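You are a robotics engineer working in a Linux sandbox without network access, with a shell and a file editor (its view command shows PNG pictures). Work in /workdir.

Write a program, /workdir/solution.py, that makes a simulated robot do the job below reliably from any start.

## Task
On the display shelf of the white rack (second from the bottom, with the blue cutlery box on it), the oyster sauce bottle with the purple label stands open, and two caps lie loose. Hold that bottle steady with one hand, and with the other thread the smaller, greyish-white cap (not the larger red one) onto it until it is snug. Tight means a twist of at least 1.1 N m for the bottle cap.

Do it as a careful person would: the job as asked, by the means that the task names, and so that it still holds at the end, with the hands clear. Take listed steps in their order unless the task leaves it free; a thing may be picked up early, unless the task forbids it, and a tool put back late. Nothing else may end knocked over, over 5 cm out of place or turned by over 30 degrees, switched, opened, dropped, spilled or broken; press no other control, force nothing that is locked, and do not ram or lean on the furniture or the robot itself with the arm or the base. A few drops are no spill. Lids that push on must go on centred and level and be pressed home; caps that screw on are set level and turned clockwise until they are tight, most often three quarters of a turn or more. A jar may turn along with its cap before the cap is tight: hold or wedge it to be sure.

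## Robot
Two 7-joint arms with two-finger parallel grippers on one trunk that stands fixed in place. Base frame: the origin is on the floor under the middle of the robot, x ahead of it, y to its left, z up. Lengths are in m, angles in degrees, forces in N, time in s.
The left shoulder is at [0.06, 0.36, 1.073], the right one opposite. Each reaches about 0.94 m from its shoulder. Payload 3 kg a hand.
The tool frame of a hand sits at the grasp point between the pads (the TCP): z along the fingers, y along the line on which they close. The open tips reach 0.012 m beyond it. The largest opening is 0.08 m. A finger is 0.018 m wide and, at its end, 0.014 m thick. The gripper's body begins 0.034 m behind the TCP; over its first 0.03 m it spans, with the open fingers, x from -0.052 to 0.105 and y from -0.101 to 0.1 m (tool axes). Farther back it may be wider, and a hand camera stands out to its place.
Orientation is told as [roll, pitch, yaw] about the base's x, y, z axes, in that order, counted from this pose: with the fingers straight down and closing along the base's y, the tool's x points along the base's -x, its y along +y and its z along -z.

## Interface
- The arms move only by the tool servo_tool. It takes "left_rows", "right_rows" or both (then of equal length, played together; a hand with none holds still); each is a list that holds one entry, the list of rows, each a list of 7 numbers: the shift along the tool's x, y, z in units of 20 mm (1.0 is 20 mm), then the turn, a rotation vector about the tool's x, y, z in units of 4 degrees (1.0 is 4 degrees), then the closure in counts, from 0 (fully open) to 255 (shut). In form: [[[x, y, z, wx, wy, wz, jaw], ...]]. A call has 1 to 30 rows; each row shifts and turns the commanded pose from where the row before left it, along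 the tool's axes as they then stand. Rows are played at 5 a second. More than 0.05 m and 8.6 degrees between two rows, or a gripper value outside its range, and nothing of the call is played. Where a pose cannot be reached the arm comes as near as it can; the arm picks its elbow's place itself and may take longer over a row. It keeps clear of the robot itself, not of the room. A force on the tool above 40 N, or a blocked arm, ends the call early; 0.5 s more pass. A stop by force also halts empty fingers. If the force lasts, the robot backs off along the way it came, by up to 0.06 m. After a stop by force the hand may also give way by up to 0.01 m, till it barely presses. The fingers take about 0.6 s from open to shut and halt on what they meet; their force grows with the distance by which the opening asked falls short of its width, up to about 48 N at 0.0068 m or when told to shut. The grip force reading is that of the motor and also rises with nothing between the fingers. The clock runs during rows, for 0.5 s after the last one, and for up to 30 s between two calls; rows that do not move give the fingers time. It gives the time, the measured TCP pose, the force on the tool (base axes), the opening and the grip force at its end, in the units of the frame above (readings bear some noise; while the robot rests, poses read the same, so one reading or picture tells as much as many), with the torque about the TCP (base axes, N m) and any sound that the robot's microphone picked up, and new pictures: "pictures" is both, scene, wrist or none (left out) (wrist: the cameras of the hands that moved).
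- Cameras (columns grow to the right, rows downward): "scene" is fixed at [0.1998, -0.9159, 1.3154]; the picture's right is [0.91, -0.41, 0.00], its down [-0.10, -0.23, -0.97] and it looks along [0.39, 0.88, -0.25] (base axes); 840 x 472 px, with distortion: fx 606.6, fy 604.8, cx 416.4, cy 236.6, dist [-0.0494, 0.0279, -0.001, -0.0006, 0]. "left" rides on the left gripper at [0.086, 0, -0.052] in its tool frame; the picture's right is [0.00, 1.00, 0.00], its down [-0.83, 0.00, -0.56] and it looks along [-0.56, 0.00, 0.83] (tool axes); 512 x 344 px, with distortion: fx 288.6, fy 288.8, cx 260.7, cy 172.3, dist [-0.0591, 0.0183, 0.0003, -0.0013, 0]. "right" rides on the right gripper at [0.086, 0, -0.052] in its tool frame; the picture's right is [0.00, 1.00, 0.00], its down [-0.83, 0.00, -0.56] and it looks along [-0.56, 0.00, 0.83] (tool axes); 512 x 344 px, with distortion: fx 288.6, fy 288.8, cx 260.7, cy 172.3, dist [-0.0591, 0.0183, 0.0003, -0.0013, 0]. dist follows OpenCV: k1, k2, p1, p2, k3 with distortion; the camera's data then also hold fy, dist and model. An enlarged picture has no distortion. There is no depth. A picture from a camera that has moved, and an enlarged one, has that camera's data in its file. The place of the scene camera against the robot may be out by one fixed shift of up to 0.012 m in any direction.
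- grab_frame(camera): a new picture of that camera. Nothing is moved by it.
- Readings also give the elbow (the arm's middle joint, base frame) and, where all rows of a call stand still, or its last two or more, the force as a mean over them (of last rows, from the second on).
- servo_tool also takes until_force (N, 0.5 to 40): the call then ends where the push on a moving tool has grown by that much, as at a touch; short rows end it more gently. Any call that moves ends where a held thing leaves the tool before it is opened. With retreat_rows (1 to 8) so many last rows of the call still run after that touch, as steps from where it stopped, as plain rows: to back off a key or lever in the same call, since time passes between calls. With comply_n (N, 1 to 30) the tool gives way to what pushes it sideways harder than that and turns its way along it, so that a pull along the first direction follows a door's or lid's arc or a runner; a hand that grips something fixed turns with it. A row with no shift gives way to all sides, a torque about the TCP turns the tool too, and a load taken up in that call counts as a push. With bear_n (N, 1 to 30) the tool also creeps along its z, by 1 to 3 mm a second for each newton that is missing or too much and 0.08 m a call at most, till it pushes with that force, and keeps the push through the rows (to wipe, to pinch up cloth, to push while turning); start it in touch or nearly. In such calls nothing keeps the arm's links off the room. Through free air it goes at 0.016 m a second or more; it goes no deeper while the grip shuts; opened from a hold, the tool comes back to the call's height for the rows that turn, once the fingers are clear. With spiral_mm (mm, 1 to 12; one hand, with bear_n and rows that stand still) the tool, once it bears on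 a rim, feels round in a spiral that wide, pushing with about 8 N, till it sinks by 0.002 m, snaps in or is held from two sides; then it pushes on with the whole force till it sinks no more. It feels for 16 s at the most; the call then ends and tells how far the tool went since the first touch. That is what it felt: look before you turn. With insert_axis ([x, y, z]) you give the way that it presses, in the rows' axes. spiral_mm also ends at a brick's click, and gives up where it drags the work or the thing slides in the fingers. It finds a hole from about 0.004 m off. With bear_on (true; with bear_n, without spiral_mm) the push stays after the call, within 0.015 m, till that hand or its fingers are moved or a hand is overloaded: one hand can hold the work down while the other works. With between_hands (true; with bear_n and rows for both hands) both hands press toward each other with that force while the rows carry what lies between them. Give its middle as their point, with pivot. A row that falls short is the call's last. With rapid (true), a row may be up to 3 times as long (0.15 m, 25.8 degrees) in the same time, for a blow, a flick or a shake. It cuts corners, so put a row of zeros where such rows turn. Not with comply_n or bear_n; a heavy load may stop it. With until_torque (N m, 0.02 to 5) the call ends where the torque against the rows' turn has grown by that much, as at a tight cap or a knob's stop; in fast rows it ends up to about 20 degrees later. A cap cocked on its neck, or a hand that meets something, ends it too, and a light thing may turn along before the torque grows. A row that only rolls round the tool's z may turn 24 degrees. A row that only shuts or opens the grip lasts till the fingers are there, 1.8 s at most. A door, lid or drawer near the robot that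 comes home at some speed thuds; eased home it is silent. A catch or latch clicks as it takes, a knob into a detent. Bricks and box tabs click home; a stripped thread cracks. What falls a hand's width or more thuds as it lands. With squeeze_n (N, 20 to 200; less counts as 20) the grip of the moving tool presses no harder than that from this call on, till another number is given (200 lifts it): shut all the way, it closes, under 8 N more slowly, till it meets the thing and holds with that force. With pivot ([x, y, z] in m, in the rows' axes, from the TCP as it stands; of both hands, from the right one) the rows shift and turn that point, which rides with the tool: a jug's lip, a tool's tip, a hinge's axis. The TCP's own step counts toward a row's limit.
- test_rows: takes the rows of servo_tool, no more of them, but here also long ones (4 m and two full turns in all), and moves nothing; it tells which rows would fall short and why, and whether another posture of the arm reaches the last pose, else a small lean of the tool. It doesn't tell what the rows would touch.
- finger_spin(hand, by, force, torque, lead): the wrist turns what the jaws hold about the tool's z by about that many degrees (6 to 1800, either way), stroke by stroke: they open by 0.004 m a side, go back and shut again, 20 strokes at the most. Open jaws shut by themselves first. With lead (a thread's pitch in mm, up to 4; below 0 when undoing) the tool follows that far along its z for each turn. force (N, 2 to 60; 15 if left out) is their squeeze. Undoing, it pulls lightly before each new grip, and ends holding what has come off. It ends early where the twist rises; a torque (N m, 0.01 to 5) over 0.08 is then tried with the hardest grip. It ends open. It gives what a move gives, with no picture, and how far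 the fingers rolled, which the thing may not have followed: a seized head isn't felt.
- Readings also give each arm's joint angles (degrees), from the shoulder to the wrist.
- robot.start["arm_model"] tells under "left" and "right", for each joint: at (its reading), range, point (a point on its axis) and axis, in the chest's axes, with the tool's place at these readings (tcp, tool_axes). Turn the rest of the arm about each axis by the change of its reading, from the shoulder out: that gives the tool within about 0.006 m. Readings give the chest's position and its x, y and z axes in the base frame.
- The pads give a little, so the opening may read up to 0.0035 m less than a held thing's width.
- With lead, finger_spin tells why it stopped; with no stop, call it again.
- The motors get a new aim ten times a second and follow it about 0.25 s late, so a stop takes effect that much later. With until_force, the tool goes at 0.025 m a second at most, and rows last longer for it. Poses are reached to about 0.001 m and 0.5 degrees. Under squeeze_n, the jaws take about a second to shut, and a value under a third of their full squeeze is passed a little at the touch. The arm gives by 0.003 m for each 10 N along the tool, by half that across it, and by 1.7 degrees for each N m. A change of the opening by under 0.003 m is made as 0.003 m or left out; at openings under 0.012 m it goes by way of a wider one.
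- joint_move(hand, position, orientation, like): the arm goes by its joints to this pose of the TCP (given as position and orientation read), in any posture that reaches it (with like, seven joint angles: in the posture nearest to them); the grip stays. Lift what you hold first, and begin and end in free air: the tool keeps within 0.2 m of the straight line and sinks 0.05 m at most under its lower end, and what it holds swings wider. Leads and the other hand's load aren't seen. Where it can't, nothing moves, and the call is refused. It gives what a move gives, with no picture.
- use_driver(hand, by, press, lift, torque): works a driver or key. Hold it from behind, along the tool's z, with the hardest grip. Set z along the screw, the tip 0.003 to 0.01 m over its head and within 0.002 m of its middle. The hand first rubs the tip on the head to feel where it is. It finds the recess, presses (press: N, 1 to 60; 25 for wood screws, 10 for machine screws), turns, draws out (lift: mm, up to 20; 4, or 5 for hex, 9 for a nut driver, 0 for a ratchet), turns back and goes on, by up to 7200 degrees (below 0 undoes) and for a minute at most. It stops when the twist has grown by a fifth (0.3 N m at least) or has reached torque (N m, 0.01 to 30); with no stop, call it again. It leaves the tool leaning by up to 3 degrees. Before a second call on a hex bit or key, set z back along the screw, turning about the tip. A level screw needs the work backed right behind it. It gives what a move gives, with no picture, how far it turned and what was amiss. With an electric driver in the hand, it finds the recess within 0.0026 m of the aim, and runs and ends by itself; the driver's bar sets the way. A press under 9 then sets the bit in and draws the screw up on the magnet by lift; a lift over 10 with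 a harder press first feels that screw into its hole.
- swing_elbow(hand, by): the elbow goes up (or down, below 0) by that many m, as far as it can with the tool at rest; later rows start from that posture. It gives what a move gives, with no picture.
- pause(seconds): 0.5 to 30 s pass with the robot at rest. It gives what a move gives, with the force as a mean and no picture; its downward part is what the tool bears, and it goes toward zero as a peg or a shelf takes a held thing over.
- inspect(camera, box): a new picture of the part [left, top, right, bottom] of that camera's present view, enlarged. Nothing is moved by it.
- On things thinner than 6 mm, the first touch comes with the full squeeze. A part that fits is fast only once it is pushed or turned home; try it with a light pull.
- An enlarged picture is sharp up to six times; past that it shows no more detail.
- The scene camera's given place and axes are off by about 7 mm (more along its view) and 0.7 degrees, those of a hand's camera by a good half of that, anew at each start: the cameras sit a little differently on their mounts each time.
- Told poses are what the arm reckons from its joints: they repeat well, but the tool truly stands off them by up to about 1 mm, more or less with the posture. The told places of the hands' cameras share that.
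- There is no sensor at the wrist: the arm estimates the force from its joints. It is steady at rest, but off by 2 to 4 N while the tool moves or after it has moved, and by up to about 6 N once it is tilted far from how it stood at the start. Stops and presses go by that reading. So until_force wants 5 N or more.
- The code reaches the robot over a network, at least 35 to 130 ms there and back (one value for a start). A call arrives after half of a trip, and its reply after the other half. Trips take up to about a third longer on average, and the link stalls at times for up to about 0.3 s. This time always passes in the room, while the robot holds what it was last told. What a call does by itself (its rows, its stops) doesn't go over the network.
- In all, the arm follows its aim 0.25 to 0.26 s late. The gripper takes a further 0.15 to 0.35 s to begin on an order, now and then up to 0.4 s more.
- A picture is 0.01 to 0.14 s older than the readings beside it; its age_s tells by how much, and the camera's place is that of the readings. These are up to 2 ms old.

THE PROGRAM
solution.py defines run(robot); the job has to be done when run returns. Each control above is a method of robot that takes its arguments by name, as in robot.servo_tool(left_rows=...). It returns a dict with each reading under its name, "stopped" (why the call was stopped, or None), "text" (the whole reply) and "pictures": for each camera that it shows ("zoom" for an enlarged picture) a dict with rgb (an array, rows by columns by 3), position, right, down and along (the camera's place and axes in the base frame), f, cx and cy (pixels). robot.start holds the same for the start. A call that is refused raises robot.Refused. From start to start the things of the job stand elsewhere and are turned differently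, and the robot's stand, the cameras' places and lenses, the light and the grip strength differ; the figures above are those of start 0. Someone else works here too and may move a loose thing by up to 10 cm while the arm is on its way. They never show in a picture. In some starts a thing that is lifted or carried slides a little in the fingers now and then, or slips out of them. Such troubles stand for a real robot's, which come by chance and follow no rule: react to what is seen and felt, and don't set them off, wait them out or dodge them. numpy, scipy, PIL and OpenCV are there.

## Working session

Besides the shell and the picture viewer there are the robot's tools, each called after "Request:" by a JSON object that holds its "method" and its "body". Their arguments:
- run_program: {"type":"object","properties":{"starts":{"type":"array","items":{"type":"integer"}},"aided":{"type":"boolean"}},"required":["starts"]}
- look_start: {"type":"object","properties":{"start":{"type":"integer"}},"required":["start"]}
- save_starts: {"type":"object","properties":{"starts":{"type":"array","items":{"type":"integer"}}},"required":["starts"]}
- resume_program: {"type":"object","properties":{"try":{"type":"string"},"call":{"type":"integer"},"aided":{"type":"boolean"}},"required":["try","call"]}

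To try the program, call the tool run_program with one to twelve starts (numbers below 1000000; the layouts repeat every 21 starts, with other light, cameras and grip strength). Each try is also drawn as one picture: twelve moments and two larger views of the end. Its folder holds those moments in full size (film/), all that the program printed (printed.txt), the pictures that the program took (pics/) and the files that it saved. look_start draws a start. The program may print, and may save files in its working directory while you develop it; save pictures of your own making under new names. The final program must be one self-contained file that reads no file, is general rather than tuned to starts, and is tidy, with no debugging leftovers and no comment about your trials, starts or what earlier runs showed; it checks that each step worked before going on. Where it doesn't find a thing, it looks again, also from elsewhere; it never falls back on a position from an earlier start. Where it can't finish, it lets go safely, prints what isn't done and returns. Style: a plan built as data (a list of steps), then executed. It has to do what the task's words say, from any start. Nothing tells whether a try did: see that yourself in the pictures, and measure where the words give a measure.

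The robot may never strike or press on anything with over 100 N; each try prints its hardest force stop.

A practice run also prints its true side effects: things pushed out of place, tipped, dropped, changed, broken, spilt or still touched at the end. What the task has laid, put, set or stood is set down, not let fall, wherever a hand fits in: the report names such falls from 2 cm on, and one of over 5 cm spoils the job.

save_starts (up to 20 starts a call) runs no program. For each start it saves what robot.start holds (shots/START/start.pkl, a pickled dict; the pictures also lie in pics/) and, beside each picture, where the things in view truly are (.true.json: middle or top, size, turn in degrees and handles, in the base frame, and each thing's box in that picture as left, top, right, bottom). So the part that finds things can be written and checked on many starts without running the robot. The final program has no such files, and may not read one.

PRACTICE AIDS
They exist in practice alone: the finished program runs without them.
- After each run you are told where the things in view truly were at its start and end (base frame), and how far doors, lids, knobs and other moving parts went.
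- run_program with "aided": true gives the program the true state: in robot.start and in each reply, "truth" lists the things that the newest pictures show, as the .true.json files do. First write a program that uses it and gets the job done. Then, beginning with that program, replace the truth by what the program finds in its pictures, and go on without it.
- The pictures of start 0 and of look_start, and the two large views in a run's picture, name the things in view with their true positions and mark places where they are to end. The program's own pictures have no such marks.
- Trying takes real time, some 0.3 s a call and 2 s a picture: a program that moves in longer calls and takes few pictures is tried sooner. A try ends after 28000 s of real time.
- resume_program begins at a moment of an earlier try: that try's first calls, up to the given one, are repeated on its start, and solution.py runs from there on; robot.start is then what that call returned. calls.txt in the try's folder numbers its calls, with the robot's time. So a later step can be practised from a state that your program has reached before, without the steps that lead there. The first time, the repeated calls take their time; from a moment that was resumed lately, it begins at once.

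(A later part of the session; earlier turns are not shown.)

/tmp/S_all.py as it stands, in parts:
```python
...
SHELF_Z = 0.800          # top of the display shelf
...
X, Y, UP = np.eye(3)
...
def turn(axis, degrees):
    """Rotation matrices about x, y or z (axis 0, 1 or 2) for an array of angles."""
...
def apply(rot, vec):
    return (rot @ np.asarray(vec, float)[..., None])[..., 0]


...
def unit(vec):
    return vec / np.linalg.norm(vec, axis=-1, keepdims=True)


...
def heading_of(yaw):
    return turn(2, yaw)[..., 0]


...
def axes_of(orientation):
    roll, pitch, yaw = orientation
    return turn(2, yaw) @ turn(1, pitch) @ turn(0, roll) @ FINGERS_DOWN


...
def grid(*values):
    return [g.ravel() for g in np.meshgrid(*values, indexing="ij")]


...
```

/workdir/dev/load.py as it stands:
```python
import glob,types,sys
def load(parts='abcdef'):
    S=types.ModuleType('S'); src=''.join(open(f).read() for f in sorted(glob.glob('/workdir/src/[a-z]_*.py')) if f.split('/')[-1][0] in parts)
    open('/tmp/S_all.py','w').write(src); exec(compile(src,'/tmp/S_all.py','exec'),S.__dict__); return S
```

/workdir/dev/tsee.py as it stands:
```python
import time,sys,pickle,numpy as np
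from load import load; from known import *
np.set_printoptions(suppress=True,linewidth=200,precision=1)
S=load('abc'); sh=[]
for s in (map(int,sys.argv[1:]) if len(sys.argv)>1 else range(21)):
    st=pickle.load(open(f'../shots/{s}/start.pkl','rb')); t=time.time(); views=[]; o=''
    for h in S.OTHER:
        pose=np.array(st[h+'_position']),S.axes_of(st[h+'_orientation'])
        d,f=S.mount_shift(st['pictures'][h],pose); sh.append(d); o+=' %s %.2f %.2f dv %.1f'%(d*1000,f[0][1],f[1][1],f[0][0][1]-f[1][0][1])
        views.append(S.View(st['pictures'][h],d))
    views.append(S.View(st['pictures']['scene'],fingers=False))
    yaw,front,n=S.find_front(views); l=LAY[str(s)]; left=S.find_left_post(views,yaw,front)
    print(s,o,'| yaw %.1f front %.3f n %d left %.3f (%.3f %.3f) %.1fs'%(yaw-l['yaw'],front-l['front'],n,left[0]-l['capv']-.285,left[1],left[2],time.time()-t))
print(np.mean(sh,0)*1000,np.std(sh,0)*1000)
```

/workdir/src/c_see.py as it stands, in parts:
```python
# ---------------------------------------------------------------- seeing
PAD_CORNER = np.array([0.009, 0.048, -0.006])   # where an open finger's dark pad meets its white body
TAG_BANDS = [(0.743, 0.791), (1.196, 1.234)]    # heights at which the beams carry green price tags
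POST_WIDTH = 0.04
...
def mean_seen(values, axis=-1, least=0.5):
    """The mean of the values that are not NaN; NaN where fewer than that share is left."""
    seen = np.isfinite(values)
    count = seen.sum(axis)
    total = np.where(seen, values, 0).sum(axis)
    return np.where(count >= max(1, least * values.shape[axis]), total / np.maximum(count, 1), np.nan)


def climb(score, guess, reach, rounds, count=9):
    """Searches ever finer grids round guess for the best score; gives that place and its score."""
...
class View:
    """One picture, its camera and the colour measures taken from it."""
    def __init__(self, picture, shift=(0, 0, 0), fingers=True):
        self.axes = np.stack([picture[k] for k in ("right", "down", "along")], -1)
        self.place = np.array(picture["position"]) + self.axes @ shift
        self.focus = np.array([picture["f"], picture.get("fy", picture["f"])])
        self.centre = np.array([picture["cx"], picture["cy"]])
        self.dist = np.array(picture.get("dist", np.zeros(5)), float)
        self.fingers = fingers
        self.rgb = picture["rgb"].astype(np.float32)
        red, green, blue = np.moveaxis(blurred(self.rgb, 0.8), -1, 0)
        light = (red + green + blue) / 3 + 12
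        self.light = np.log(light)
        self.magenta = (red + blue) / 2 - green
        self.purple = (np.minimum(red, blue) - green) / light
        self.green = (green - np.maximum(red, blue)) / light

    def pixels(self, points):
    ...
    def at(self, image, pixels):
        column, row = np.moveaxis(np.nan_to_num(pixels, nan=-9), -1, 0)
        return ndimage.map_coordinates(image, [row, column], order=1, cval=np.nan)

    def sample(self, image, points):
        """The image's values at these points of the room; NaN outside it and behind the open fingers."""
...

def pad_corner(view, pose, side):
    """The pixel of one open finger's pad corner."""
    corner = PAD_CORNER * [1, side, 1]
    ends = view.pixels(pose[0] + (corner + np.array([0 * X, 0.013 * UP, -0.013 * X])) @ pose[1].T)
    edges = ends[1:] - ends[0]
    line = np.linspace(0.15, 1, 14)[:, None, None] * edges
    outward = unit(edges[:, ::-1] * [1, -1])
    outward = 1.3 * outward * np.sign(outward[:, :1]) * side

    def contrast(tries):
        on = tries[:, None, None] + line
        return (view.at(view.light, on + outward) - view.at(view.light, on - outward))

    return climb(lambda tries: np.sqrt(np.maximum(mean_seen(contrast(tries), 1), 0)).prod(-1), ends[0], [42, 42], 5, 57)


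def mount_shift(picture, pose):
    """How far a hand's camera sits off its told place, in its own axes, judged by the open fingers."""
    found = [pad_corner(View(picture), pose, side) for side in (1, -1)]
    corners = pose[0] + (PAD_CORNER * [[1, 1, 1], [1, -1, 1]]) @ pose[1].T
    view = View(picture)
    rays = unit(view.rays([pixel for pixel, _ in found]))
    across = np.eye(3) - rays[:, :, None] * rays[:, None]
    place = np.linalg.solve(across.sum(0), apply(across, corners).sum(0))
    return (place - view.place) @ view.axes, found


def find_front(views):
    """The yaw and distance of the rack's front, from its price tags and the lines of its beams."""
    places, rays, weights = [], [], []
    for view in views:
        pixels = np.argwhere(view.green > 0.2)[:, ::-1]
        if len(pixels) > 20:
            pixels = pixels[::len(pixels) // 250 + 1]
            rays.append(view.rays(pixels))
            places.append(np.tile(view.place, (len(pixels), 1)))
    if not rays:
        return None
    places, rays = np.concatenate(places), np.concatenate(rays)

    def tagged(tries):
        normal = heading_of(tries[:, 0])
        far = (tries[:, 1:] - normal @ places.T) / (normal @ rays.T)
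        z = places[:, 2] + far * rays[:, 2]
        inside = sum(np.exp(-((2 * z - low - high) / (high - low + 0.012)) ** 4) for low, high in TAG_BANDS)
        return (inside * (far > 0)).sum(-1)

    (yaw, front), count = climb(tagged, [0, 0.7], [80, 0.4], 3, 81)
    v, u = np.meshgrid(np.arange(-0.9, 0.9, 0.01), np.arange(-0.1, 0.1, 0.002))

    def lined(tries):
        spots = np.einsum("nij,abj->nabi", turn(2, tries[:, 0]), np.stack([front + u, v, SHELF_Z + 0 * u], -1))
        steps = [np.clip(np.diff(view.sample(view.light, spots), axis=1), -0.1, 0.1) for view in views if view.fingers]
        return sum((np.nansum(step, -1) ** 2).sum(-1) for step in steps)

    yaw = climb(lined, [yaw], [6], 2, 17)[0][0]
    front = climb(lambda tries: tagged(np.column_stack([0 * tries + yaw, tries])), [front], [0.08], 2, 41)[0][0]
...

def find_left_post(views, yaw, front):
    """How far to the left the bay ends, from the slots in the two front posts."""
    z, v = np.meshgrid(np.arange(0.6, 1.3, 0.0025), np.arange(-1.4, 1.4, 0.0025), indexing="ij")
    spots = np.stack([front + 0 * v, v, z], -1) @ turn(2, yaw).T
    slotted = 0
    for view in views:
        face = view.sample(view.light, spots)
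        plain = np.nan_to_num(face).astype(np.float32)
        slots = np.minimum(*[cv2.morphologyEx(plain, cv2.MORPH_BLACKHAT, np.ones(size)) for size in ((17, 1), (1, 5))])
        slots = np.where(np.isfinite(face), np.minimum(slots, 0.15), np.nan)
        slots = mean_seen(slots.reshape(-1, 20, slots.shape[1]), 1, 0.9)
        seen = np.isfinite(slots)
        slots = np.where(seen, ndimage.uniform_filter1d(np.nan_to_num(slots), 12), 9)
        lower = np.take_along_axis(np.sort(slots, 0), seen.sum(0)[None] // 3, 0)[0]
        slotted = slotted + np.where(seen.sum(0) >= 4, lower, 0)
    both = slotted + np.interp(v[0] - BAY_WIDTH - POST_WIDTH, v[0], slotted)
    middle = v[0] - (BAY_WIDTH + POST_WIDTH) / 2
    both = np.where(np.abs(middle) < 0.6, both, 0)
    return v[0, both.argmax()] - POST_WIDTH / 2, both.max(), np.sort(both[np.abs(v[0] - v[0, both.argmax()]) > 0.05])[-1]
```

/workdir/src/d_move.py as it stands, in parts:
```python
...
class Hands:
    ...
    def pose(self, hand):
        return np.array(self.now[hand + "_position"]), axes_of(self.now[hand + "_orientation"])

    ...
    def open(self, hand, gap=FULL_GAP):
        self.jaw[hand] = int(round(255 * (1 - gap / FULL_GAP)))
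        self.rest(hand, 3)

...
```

```bash
cd /workdir && python3 - <<'E'
s=open('src/c_see.py').read()
a=s.index('def pad_corner'); b=s.index('def find_left_post')
s=s[:a]+'''def mount_shift(picture, pose):
    """How far a hand's camera sits off its told place, in its own axes, judged by the open fingers."""
    view = View(picture)
    sides = np.array([1, -1])
    corners = pose[0] + (PAD_CORNER * np.stack([[1, 1], sides, [1, 1]], -1)) @ pose[1].T
    expected = view.pixels(corners)
    edges = view.pixels(corners[:, None] + 0.013 * np.array([UP, -X]) @ pose[1].T) - expected[:, None]
    lines = np.linspace(0.15, 1, 14)[:, None, None, None] * edges
    outward = unit(edges[..., ::-1] * [1, -1])
    outward = 1.3 * outward * np.sign(outward[..., :1]) * sides[:, None, None]

    def contrast(tries, finger):
        on = expected[finger] + tries[:, None, None] + lines[:, finger]
        step = view.at(view.light, on + outward[finger]) - view.at(view.light, on - outward[finger])
        return np.sqrt(np.maximum(np.nan_to_num(mean_seen(np.minimum(step, 0.8), 1)), 0)).prod(-1)

    span = np.arange(-42, 43, 1.5)
    maps = [contrast(np.stack(grid(span, span), -1), finger).reshape(len(span), -1) for finger in (0, 1)]
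    row = np.prod([ndimage.maximum_filter1d(m.max(0), 3) for m in maps], 0).argmax()
    found = [climb(lambda tries: contrast(tries, finger), [span[maps[finger][:, row].argmax()], span[row]], [5, 4], 4, 11)
             for finger in (0, 1)]
    if min(score for _, score in found) < 0.3:
        return None
    rays = unit(view.rays(expected + [offset for offset, _ in found]))
    across = np.eye(3) - rays[:, :, None] * rays[:, None]
    return (np.linalg.solve(across.sum(0), apply(across, corners).sum(0)) - view.place) @ view.axes


def find_front(views):
    """The yaw and distance of the rack's front, from its price tags and the lines of its beams."""
    places, rays = [], []
    for view in views:
        pixels = np.argwhere(view.green > 0.2)[:, ::-1]
        if len(pixels) > 20:
            pixels = pixels[::len(pixels) // 200 + 1]
            rays.append(view.rays(pixels))
            places.append(np.tile(view.place, (len(pixels), 1)))
    if not rays:
        return None
    places, rays = np.concatenate(places), np.concatenate(rays)

    def tagged(tries):
        normal = heading_of(tries[:, 0])
        gap, ahead = tries[:, 1:] - normal @ places.T, normal @ rays.T
        length = np.hypot(ahead, rays[:, 2])
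        misses = [(gap * rays[:, 2] - (z - places[:, 2]) * ahead) / length for z in TAG_HEIGHTS]
        near = sum(np.exp(-(miss / (0.012 + 0.014 * ahead / length)) ** 2) for miss in misses)
        return np.where((gap > 0.1) & (ahead > 0), near, 0).sum(-1)

    (yaw, front), count = climb(tagged, [0, 0.7], [80, 0.4], 3, 81)
    v, u = np.meshgrid(np.arange(-0.9, 0.9, 0.01), np.arange(-0.1, 0.1, 0.002))

    def lined(tries):
        spots = np.einsum("nij,abj->nabi", turn(2, tries[:, 0]), np.stack([front + u, v, SHELF_Z + 0 * u], -1))
        steps = [np.clip(np.diff(view.sample(view.light, spots), axis=1), -0.1, 0.1) for view in views if view.fingers]
        return sum((np.nansum(step, -1) ** 2).sum(-1) for step in steps)

    yaw = climb(lined, [yaw], [8], 2, 21)[0][0]
    front = climb(lambda tries: tagged(np.column_stack([0 * tries + yaw, tries])), [front], [0.1], 2, 41)[0][0]
    return yaw, front, count


'''+s[b:]
s=s.replace("TAG_BANDS = [(0.743, 0.791), (1.196, 1.234)]    # heights","TAG_HEIGHTS = (0.77, 1.217)    # heights").replace("[0.009, 0.048, -0.006]","[0.0115, 0.048, -0.007]")
open('src/c_see.py','w').write(s)
s=open('dev/tsee.py').read()
s=s.replace("d,f=S.mount_shift(st['pictures'][h],pose); sh.append(d); o+=' %s %.2f %.2f dv %.1f'%(d*1000,f[0][1],f[1][1],f[0][0][1]-f[1][0][1])","d=S.mount_shift(st['pictures'][h],pose); sh.append(d); o+=' %s'%(d*1000)")
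open('dev/tsee.py','w').write(s)
E
cd dev; python3 tsee.py
```

```text
0  [ 0.5  0.5 -4.4] [ 1.4 -0.8 -4. ] | yaw -0.3 front -0.005 n 365 left -0.003 (0.042 0.015) 0.4s
1  [0.3 3.  4.4] [0.9 0.8 0.8] | yaw -0.1 front 0.003 n 361 left 0.002 (0.046 0.018) 0.3s
2  [ 1.4 -0.9 -6.5] [-5.4 -0.6 -2.8] | yaw 0.2 front 0.005 n 298 left -0.000 (0.066 0.023) 0.3sTraceback (most recent call last):
  File "/workdir/dev/tsee.py", line 9, in <module>
    d=S.mount_shift(st['pictures'][h],pose); sh.append(d); o+=' %s'%(d*1000)
                                                                     ~^~~~~
TypeError: unsupported operand type(s) for *: 'NoneType' and 'int'
```

```bash
cd /workdir && python3 - <<'E'
import pickle,numpy as np,cv2
from PIL import Image
st=pickle.load(open(f'shots/3/start.pkl','rb'))
Image.fromarray(cv2.resize(st['pictures']['left']['rgb'][172:],None,fx=3,fy=3,interpolation=cv2.INTER_CUBIC)).save('dev/m.png')
E
```

```text
(no output)
```

View /workdir/dev/m.png

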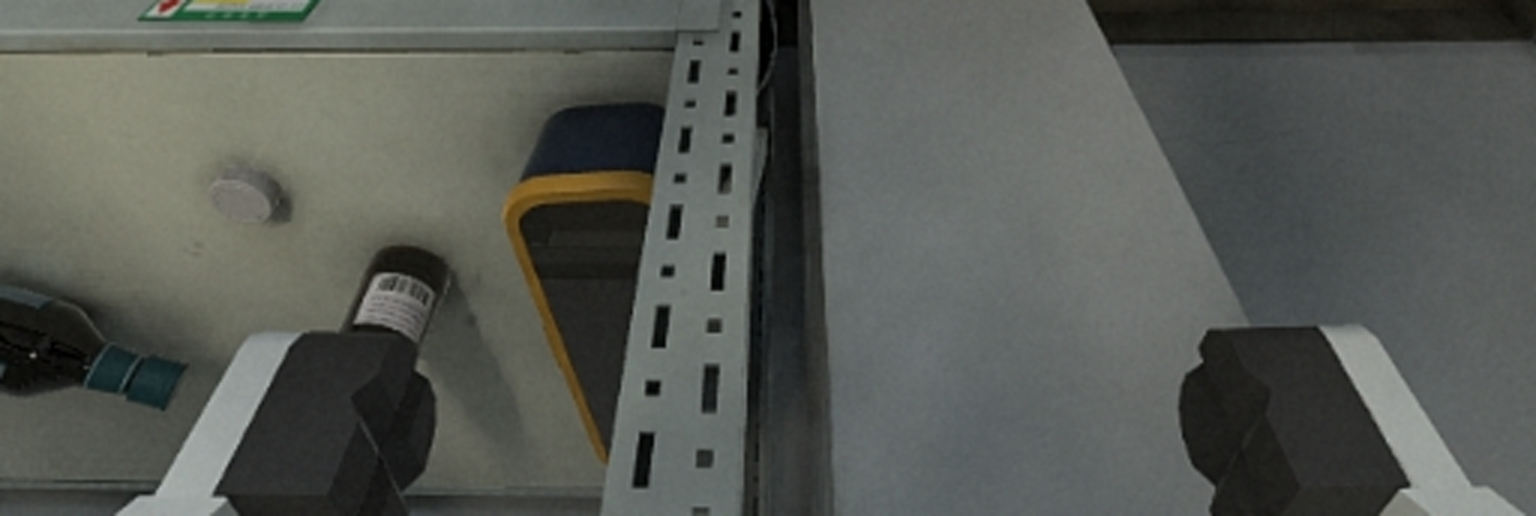

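```bash
cd /workdir && python3 - <<'E'
s=open('src/c_see.py').read()
a=s.index('def mount_shift'); b=s.index('def find_front')
s=s[:a]+'''def mount_shift(picture, pose):
    """How far a hand's camera sits off its told place, in its own axes, judged by the open fingers."""
    view = View(picture)
    edges = ([(t * UP, Y) for t in np.linspace(0.002, PAD_LENGTH - 0.002, 12)]
             + [(-t * X, Y) for t in np.linspace(0.002, 0.012, 10)]
             + [(PAD_LENGTH * UP + t * Y, -np.sign(t) * UP) for t in (-0.003, -0.002, -0.001, 0.001, 0.0015, 0.002)])
    points, lighter = np.array([np.array([PAD_CORNER + p, way]) * [1, side, 1]
                                for p, way in edges for side in (1, -1)]).swapaxes(0, 1) @ pose[1].T

    def contrast(tries, width):
        moved = pose[0] + points - (tries @ view.axes.T)[:, None]
        light, dark = [view.at(view.light, view.pixels(moved + w * lighter)) for w in (width, -width)]
        return np.nan_to_num(np.minimum(light - dark, 1.0), nan=0.4).mean(-1)

    shift, _ = climb(lambda tries: contrast(tries, 0.0015), [0, 0, 0], [0.01, 0.01, 0.017], 2, 21)
    shift, score = climb(lambda tries: contrast(tries, 0.0004), shift, [0.0015, 0.004, 0.004], 4, 13)
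    return shift, score


'''+s[b:]
s=s.replace("TAG_HEIGHTS =","PAD_LENGTH = 0.018\nTAG_HEIGHTS =")
open('src/c_see.py','w').write(s)
s=open('dev/tsee.py').read()
s=s.replace("d=S.mount_shift(st['pictures'][h],pose); sh.append(d); o+=' %s'%(d*1000)","d,sc=S.mount_shift(st['pictures'][h],pose); sh.append(d); o+=' %s %.2f'%(d*1000,sc)")
open('dev/tsee.py','w').write(s)
E
cd dev; cat > /tmp/t4.py <<'E'
import sys; sys.path.insert(0,'/workdir/dev')
import pickle,numpy as np
from load import load
S=load('abc'); D=[]
for s in range(0,21,2):
    st=pickle.load(open(f'../shots/{s}/start.pkl','rb'))
    for h in S.OTHER: D.append((st['pictures'][h],(np.array(st[h+'_position']),S.axes_of(st[h+'_orientation']))))
for L in (.017,.0175,.018,.0185,.019,.0195,.02):
    S.PAD_LENGTH=L; print(L,np.mean([S.mount_shift(*d)[1] for d in D]))
E
python3 /tmp/t4.py; python3 tsee.py
```

```text
0.017 0.56974
0.0175 0.5585254
0.018 0.5485637
0.0185 0.5394132
0.019 0.5302939
0.0195 0.5207859
0.02 0.5155314
0  [ 0.5  0.7 -4.6] 0.53 [ 1.4 -0.8 -4.2] 0.50 | yaw -0.3 front -0.005 n 365 left -0.003 (0.041 0.015) 0.6s
1  [0.2 3.1 4.6] 0.55 [0.9 0.9 0.9] 0.54 | yaw -0.1 front 0.003 n 361 left 0.002 (0.046 0.018) 0.5s
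2  [ 1.5 -0.7 -6.9] 0.54 [-5.9 -0.8 -3. ] 0.46 | yaw 0.2 front 0.005 n 298 left -0.000 (0.066 0.022) 0.4s
3  [-1.6 -3.9 14.6] 0.60 [-1.6 -2.4  5.1] 0.54 | yaw 0.0 front 0.006 n 489 left -0.003 (0.073 0.022) 0.5s
4  [ 0.8  0.6 -3.4] 0.47 [ 3.  -0.9 -2.1] 0.51 | yaw 0.3 front -0.007 n 388 left 0.527 (0.039 0.015) 0.4s
5  [ 1.1 -0.7  0.8] 0.56 [-2.5 -2.  -0.1] 0.45 | yaw 0.4 front 0.003 n 273 left -0.010 (0.061 0.012) 0.4s
6  [ 1.3 -3.2  4. ] 0.50 [-2.6 -3.2 -2.6] 0.55 | yaw -0.4 front -0.028 n 312 left 0.020 (0.025 0.018) 0.5s
7  [-2.3 -1.5 -9.3] 0.49 [-2.9  1.9 -0.1] 0.49 | yaw -0.3 front 0.002 n 316 left 0.002 (0.056 0.018) 0.4s
8  [-5.4 -7.1  5. ] 0.54 [3.5 1.6 4.5] 0.50 | yaw -0.3 front 0.003 n 278 left 0.002 (0.029 0.017) 0.4s
9  [ 3.4 -0.1 -3. ] 0.54 [ 0.2  3.2 -0.2] 0.49 | yaw 0.2 front 0.001 n 338 left -0.005 (0.044 0.019) 0.5s
10  [-0.5  1.5 -6.9] 0.64 [ 5.3 -0.9  6.2] 0.60 | yaw 4.0 front -0.014 n 317 left -0.148 (0.025 0.023) 0.4s
11  [-3.1  0.2  4. ] 0.59 [1.2 0.4 6.8] 0.53 | yaw -0.3 front 0.003 n 298 left 0.025 (0.043 0.013) 0.5s
12  [-0.7  6.3  3.9] 0.53 [-2.6  1.1 -0.1] 0.58 | yaw 0.1 front -0.002 n 188 left 0.480 (0.028 0.022) 0.4s
13  [-0.3  1.2  1.8] 0.54 [-0.6 -0.3 -0.2] 0.57 | yaw 0.1 front 0.002 n 283 left -0.003 (0.058 0.011) 0.4s
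14  [0.5 0.3 3.2] 0.61 [1.4 2.2 1.6] 0.51 | yaw -0.0 front 0.001 n 287 left -0.008 (0.074 0.017) 0.4s
15  [-2.8  1.8  7. ] 0.52 [-2.8  2.5 -3. ] 0.53 | yaw 0.5 front -0.046 n 331 left 0.597 (0.038 0.019) 0.4s
16  [1.2 2.6 3.7] 0.59 [-0.3 -0.2  0.6] 0.59 | yaw 0.1 front -0.005 n 244 left -0.030 (0.035 0.019) 0.5s
17  [ 1.2 -2.3 -4.9] 0.53 [ 2.8 -1.1  5.2] 0.45 | yaw 0.3 front 0.003 n 305 left -0.010 (0.071 0.029) 0.4s
18  [-2.4  2.3 -3.7] 0.59 [-1.8  4.5  4.5] 0.65 | yaw -0.3 front 0.001 n 263 left 0.002 (0.026 0.016) 0.4s
19  [  1.3  -4.3 -13.3] 0.45 [0.5 0.4 2.1] 0.53 | yaw -0.1 front -0.002 n 281 left 0.487 (0.022 0.021) 0.4s
20  [-2.5 -2.   4.1] 0.57 [ 0.   1.1 -0.8] 0.53 | yaw 0.0 front 0.002 n 217 left -0.000 (0.072 0.026) 0.4s
[-0.3  0.   0.5] [2.3 2.5 5. ]
```

```bash
cd /workdir/dev && sed -i 's/for L in (.*):/for L in (.014,.015,.0155,.016,.0165,.017):/' /tmp/t4.py && python3 /tmp/t4.py; cd ..; python3 - <<'E'
s=open('src/c_see.py').read()
s=s.replace("""        pixels = np.argwhere(view.green > 0.2)[:, ::-1]
""","""        green = view.green > 0.2
        patches, _ = ndimage.label(ndimage.maximum_filter(green, 7))
        cut = np.concatenate([patches[0], patches[-1], patches[:, 0], patches[:, -1]])
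        pixels = np.argwhere(green & ~np.isin(patches, cut))[:, ::-1]
""").replace("(gap > 0.1)","(gap > 0.05)")
open('src/c_see.py','w').write(s)
E
cd dev; python3 tsee.py | cut -d'|' -f2 | cat -n
```

```text
0.014 0.6791014
0.015 0.6283168
0.0155 0.60758185
0.016 0.59499085
0.0165 0.5806
0.017 0.56974
     1	 yaw -0.4 front 0.001 n 371 left -0.000 (0.043 0.016) 0.6s
     2	 yaw -0.1 front 0.003 n 312 left 0.002 (0.046 0.018) 0.5s
     3	 yaw 0.2 front 0.005 n 305 left -0.000 (0.066 0.022) 0.4s
     4	 yaw 0.0 front 0.006 n 478 left -0.003 (0.073 0.022) 0.5s
     5	 yaw 0.1 front 0.001 n 229 left 0.537 (0.040 0.015) 0.4s
     6	 yaw 0.4 front 0.003 n 269 left -0.010 (0.061 0.012) 0.4s
     7	 yaw -11.3 front -0.082 n 261 left 0.080 (0.048 0.035) 0.4s
     8	 yaw -0.3 front 0.003 n 316 left 0.005 (0.057 0.017) 0.4s
     9	 yaw -0.3 front 0.001 n 282 left 0.002 (0.030 0.020) 0.4s
    10	 yaw 0.2 front 0.003 n 356 left -0.003 (0.036 0.019) 0.5s
    11	 yaw 3.8 front -0.009 n 200 left -0.143 (0.028 0.023) 0.4s
    12	 yaw -0.4 front 0.001 n 263 left 0.022 (0.048 0.017) 0.4s
    13	 yaw 0.0 front -0.002 n 182 left 0.480 (0.028 0.025) 0.4s
    14	 yaw 0.1 front 0.004 n 290 left -0.003 (0.058 0.012) 0.4s
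    15	 yaw -0.0 front 0.001 n 284 left -0.008 (0.074 0.017) 0.4s
    16	 yaw 0.5 front -0.002 n 246 left 0.642 (0.036 0.036) 0.4s
    17	 yaw 0.1 front -0.005 n 237 left -0.033 (0.033 0.019) 0.4s
    18	 yaw 0.0 front 0.005 n 302 left -0.008 (0.059 0.029) 0.4s
    19	 yaw -0.3 front 0.001 n 253 left -0.000 (0.025 0.015) 0.4s
    20	 yaw -0.1 front -0.002 n 281 left 0.487 (0.022 0.021) 0.4s
    21	 yaw -0.0 front -0.008 n 317 left 0.010 (0.066 0.026) 0.4s
    22	[-0.3  0.   0.5] [2.3 2.5 5. ]
```

```bash
cd /workdir/dev && sed -i 's/for L in (.*):/for L in (.012,.013,.0135,.01375,.014,.01425,.0145):/' /tmp/t4.py && python3 /tmp/t4.py; cat > /tmp/t5.py <<'E'
import sys; sys.path.insert(0,'/workdir/dev')
import pickle,numpy as np,cv2
from load import load
from PIL import Image
S=load('abc'); rows=[]
for s in map(int,sys.argv[1:]):
    st=pickle.load(open(f'../shots/{s}/start.pkl','rb')); ims=[]
    for c in ('left','right','scene'):
        v=S.View(st['pictures'][c]); im=v.rgb.astype('u1'); im[v.green>.2]=255,0,255; ims.append(cv2.resize(im,(im.shape[1]*400//im.shape[0],400)))
    rows.append(np.hstack(ims))
Image.fromarray(np.vstack(rows)).save('m.png')
E
python3 /tmp/t5.py 6 10 12
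```

```text
0.012 0.612219
0.013 0.6289531
0.0135 0.6621843
0.01375 0.67488724
0.014 0.6791014
0.01425 0.6742644
0.0145 0.6620427
```

View /workdir/dev/m.png

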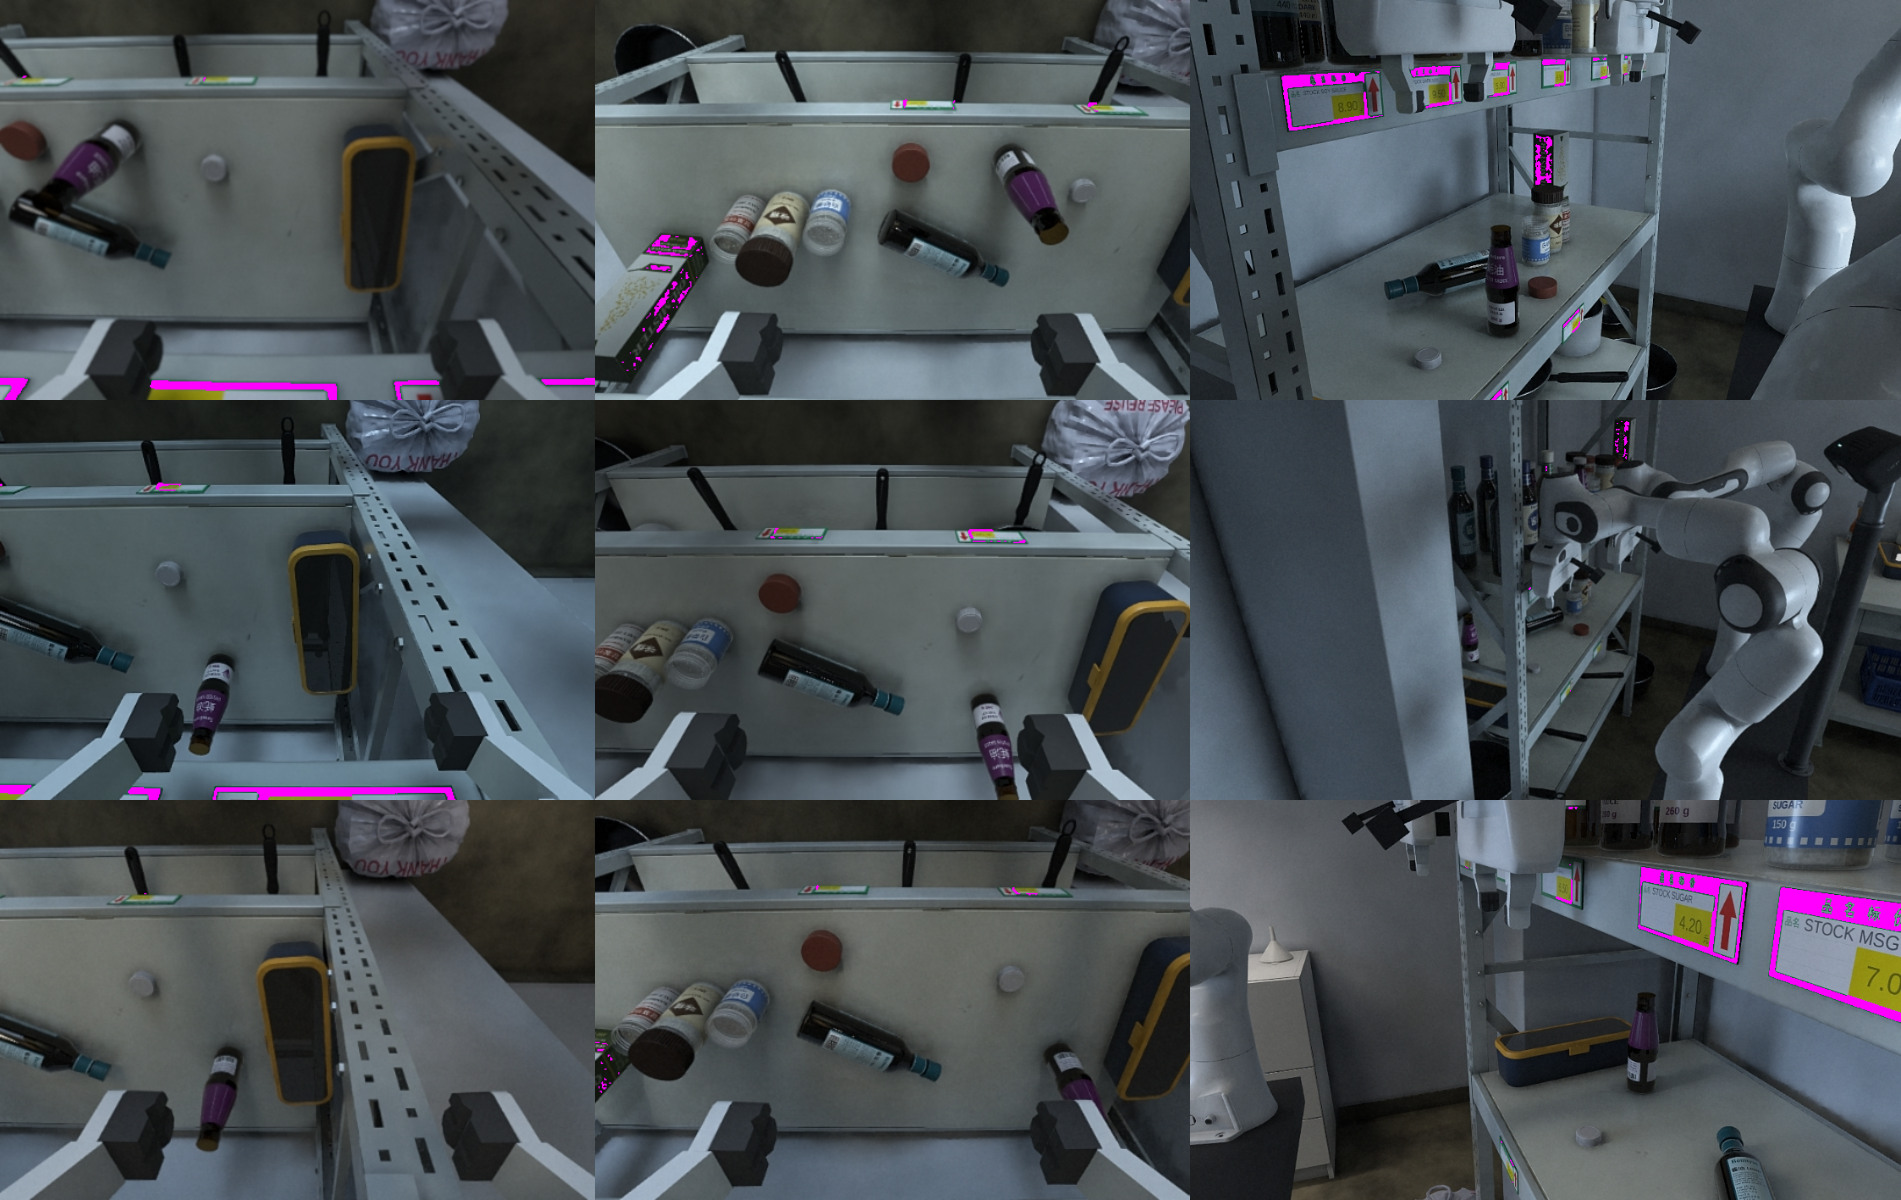

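```bash
cd /workdir && python3 - <<'E'
s=open('src/c_see.py').read()
a=s.index('def find_front'); b=s.index('def find_left_post')
s=s[:a]+'''def find_yaw(views):
    """The way that the rack's depth runs, from the long level edges of its shelves."""
    x, y = np.meshgrid(np.arange(0.1, 1.3, 0.003), np.arange(-1.0, 1.0, 0.003), indexing="ij")
    yaws = np.arange(-75, 75, 0.25)
    lined = np.zeros(len(yaws))
    for view in views:
        slope = np.stack(np.gradient(view.sample(view.light, np.stack([x, y, SHELF_Z + 0 * x], -1))), -1)
        steep = np.linalg.norm(np.nan_to_num(slope), axis=-1) > 0.03
        places, ways = np.column_stack([x[steep], y[steep]]), unit(slope[steep])
        for i, normal in enumerate(heading_of(yaws)[:, :2]):
            lined[i] += (np.bincount((places @ normal / 0.003 + 600).astype(int), (ways @ normal) ** 5) ** 2).sum()
    return yaws[ndimage.gaussian_filter1d(lined, 1.5).argmax()]


def find_front(views, yaw):
    """The distance of the rack's front, from the green and yellow price tags on its beams."""
    fronts = np.arange(0.25, 1.2, 0.002)[:, None]
    votes = np.zeros(len(fronts))
    for view in views:
        patches, _ = ndimage.label(ndimage.maximum_filter(view.tagged, 7))
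        cut = np.concatenate([patches[0], patches[-1], patches[:, 0], patches[:, -1]])
        pixels = np.argwhere(view.tagged & ~np.isin(patches, cut))[:, ::-1]
        if len(pixels) > 20:
            rays = view.rays(pixels[::len(pixels) // 400 + 1])
            gap, ahead = fronts - heading_of(yaw) @ view.place, rays @ heading_of(yaw)
            length = np.hypot(ahead, rays[:, 2])
            for z in TAG_HEIGHTS:
                miss = (gap * rays[:, 2] - (z - view.place[2]) * ahead) / length
                near = np.exp(-(miss / (0.008 + 0.016 * ahead / length)) ** 2)
                votes += np.where((gap > 0.05) & (ahead > 0), near, 0).mean(-1)
    return fronts[votes.argmax(), 0], votes.max()


'''+s[b:]
s=s.replace("PAD_LENGTH = 0.018","PAD_LENGTH = 0.014").replace("        self.green = (green - np.maximum(red, blue)) / light\n","        self.tagged = (green > 0.9 * red) & (green - np.minimum(red, blue) > 0.33 * light) & (green > 1.1 * blue) & (green > 45)\n")
open('src/c_see.py','w').write(s)
s=open('dev/tsee.py').read()
s=s.replace("yaw,front,n=S.find_front(views);","yaw=S.find_yaw(views[:2]); front,n=S.find_front(views,yaw);").replace("n %d","n %.2f")
open('dev/tsee.py','w').write(s)
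E
cd dev; python3 tsee.py
```

```text
0  [ 0.5  0.7 -4.6] 0.67 [ 1.5 -0.8 -4.1] 0.57 | yaw -75.0 front -0.381 n 0.28 left 0.355 (0.020 0.018) 1.8s
1  [0.2 3.2 4.6] 0.66 [0.9 0.9 0.9] 0.67 | yaw -75.0 front -0.175 n 0.68 left 0.167 (0.032 0.018) 1.8s
2  [ 1.5 -0.7 -6.9] 0.62 [-5.8 -0.7 -3. ] 0.59 | yaw -30.0 front -0.135 n 1.45 left -0.090 (0.035 0.035) 1.6s
3  [-1.6 -1.8 11.6] 0.66 [-1.6 -2.2  5.1] 0.71 | yaw -75.0 front -0.415 n 0.66 left 0.512 (0.029 0.025) 1.5s
4  [ 0.7  0.6 -3.4] 0.58 [ 3.  -0.8 -2.1] 0.68 | yaw -75.0 front -0.217 n 0.43 left 0.120 (0.032 0.029) 1.9s
5  [ 1.1 -0.7  0.8] 0.69 [-2.5 -1.9 -0.1] 0.55 | yaw -75.0 front -0.155 n 0.93 left 0.352 (0.025 0.016) 1.8s
6  [ 1.3 -3.2  4. ] 0.63 [-2.6 -3.2 -2.6] 0.67 | yaw -75.0 front -0.197 n 0.73 left 0.095 (0.033 0.023) 1.9s
7  [-2.3 -1.5 -9.3] 0.63 [-2.9  2.1 -0.1] 0.62 | yaw -75.0 front -0.425 n 0.69 left 0.560 (0.034 0.032) 1.9s
8  [-5.4 -4.9  1.8] 0.65 [3.5 1.6 4.5] 0.65 | yaw -75.0 front -0.253 n 0.54 left 0.107 (0.024 0.020) 1.8s
9  [ 3.3 -0.1 -3. ] 0.70 [ 0.2  3.2 -0.2] 0.61 | yaw -30.0 front -0.215 n 0.95 left -0.128 (0.023 0.022) 1.7s
10  [-0.5  1.5 -6.8] 0.76 [ 5.3 -0.9  6.2] 0.76 | yaw -75.0 front 0.259 n 0.29 left 0.430 (0.018 0.015) 1.8s
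11  [-3.1  0.2  3.9] 0.74 [1.2 0.4 6.9] 0.62 | yaw -75.0 front -0.239 n 0.23 left 0.055 (0.014 0.013) 1.8s
12  [-0.7  6.4  3.9] 0.67 [-2.6  1.1 -0.1] 0.73 | yaw -75.0 front -0.089 n 0.22 left 0.022 (0.032 0.026) 1.7s
13  [-0.2  1.2  1.8] 0.67 [-0.6 -0.2 -0.2] 0.73 | yaw -30.0 front 0.017 n 0.79 left -0.168 (0.016 0.008) 1.6s
14  [0.4 0.4 3.2] 0.75 [1.4 2.2 1.7] 0.66 | yaw -75.0 front 0.625 n 0.88 left 0.212 (0.019 0.009) 1.6s
15  [-2.8  1.9  7. ] 0.65 [-2.7  2.7 -3. ] 0.68 | yaw -75.0 front -0.005 n 0.26 left 0.015 (0.033 0.016) 1.8s
16  [1.2 2.6 3.6] 0.76 [-0.3 -0.1  0.6] 0.76 | yaw -75.0 front -0.079 n 0.21 left -0.038 (0.025 0.023) 1.8s
17  [ 1.2 -2.2 -4.9] 0.65 [ 2.7 -1.   5.2] 0.53 | yaw -75.0 front -0.179 n 0.93 left 0.217 (0.024 0.022) 1.6s
18  [-2.3  2.4 -3.7] 0.62 [-1.8  4.4  4.5] 0.75 | yaw -75.0 front 0.229 n 0.16 left -0.130 (0.019 0.004) 1.6s
19  [  1.4  -4.3 -13.3] 0.56 [0.5 0.4 2.1] 0.66 | yaw -75.0 front -0.079 n 0.21 left 0.207 (0.025 0.024) 1.5s
20  [-2.5 -2.   4.1] 0.72 [ 0.1  1.1 -0.8] 0.68 | yaw -75.0 front -0.243 n 0.62 left 0.362 (0.023 0.018) 1.9s
[-0.3  0.2  0.4] [2.3 2.3 4.8]
```

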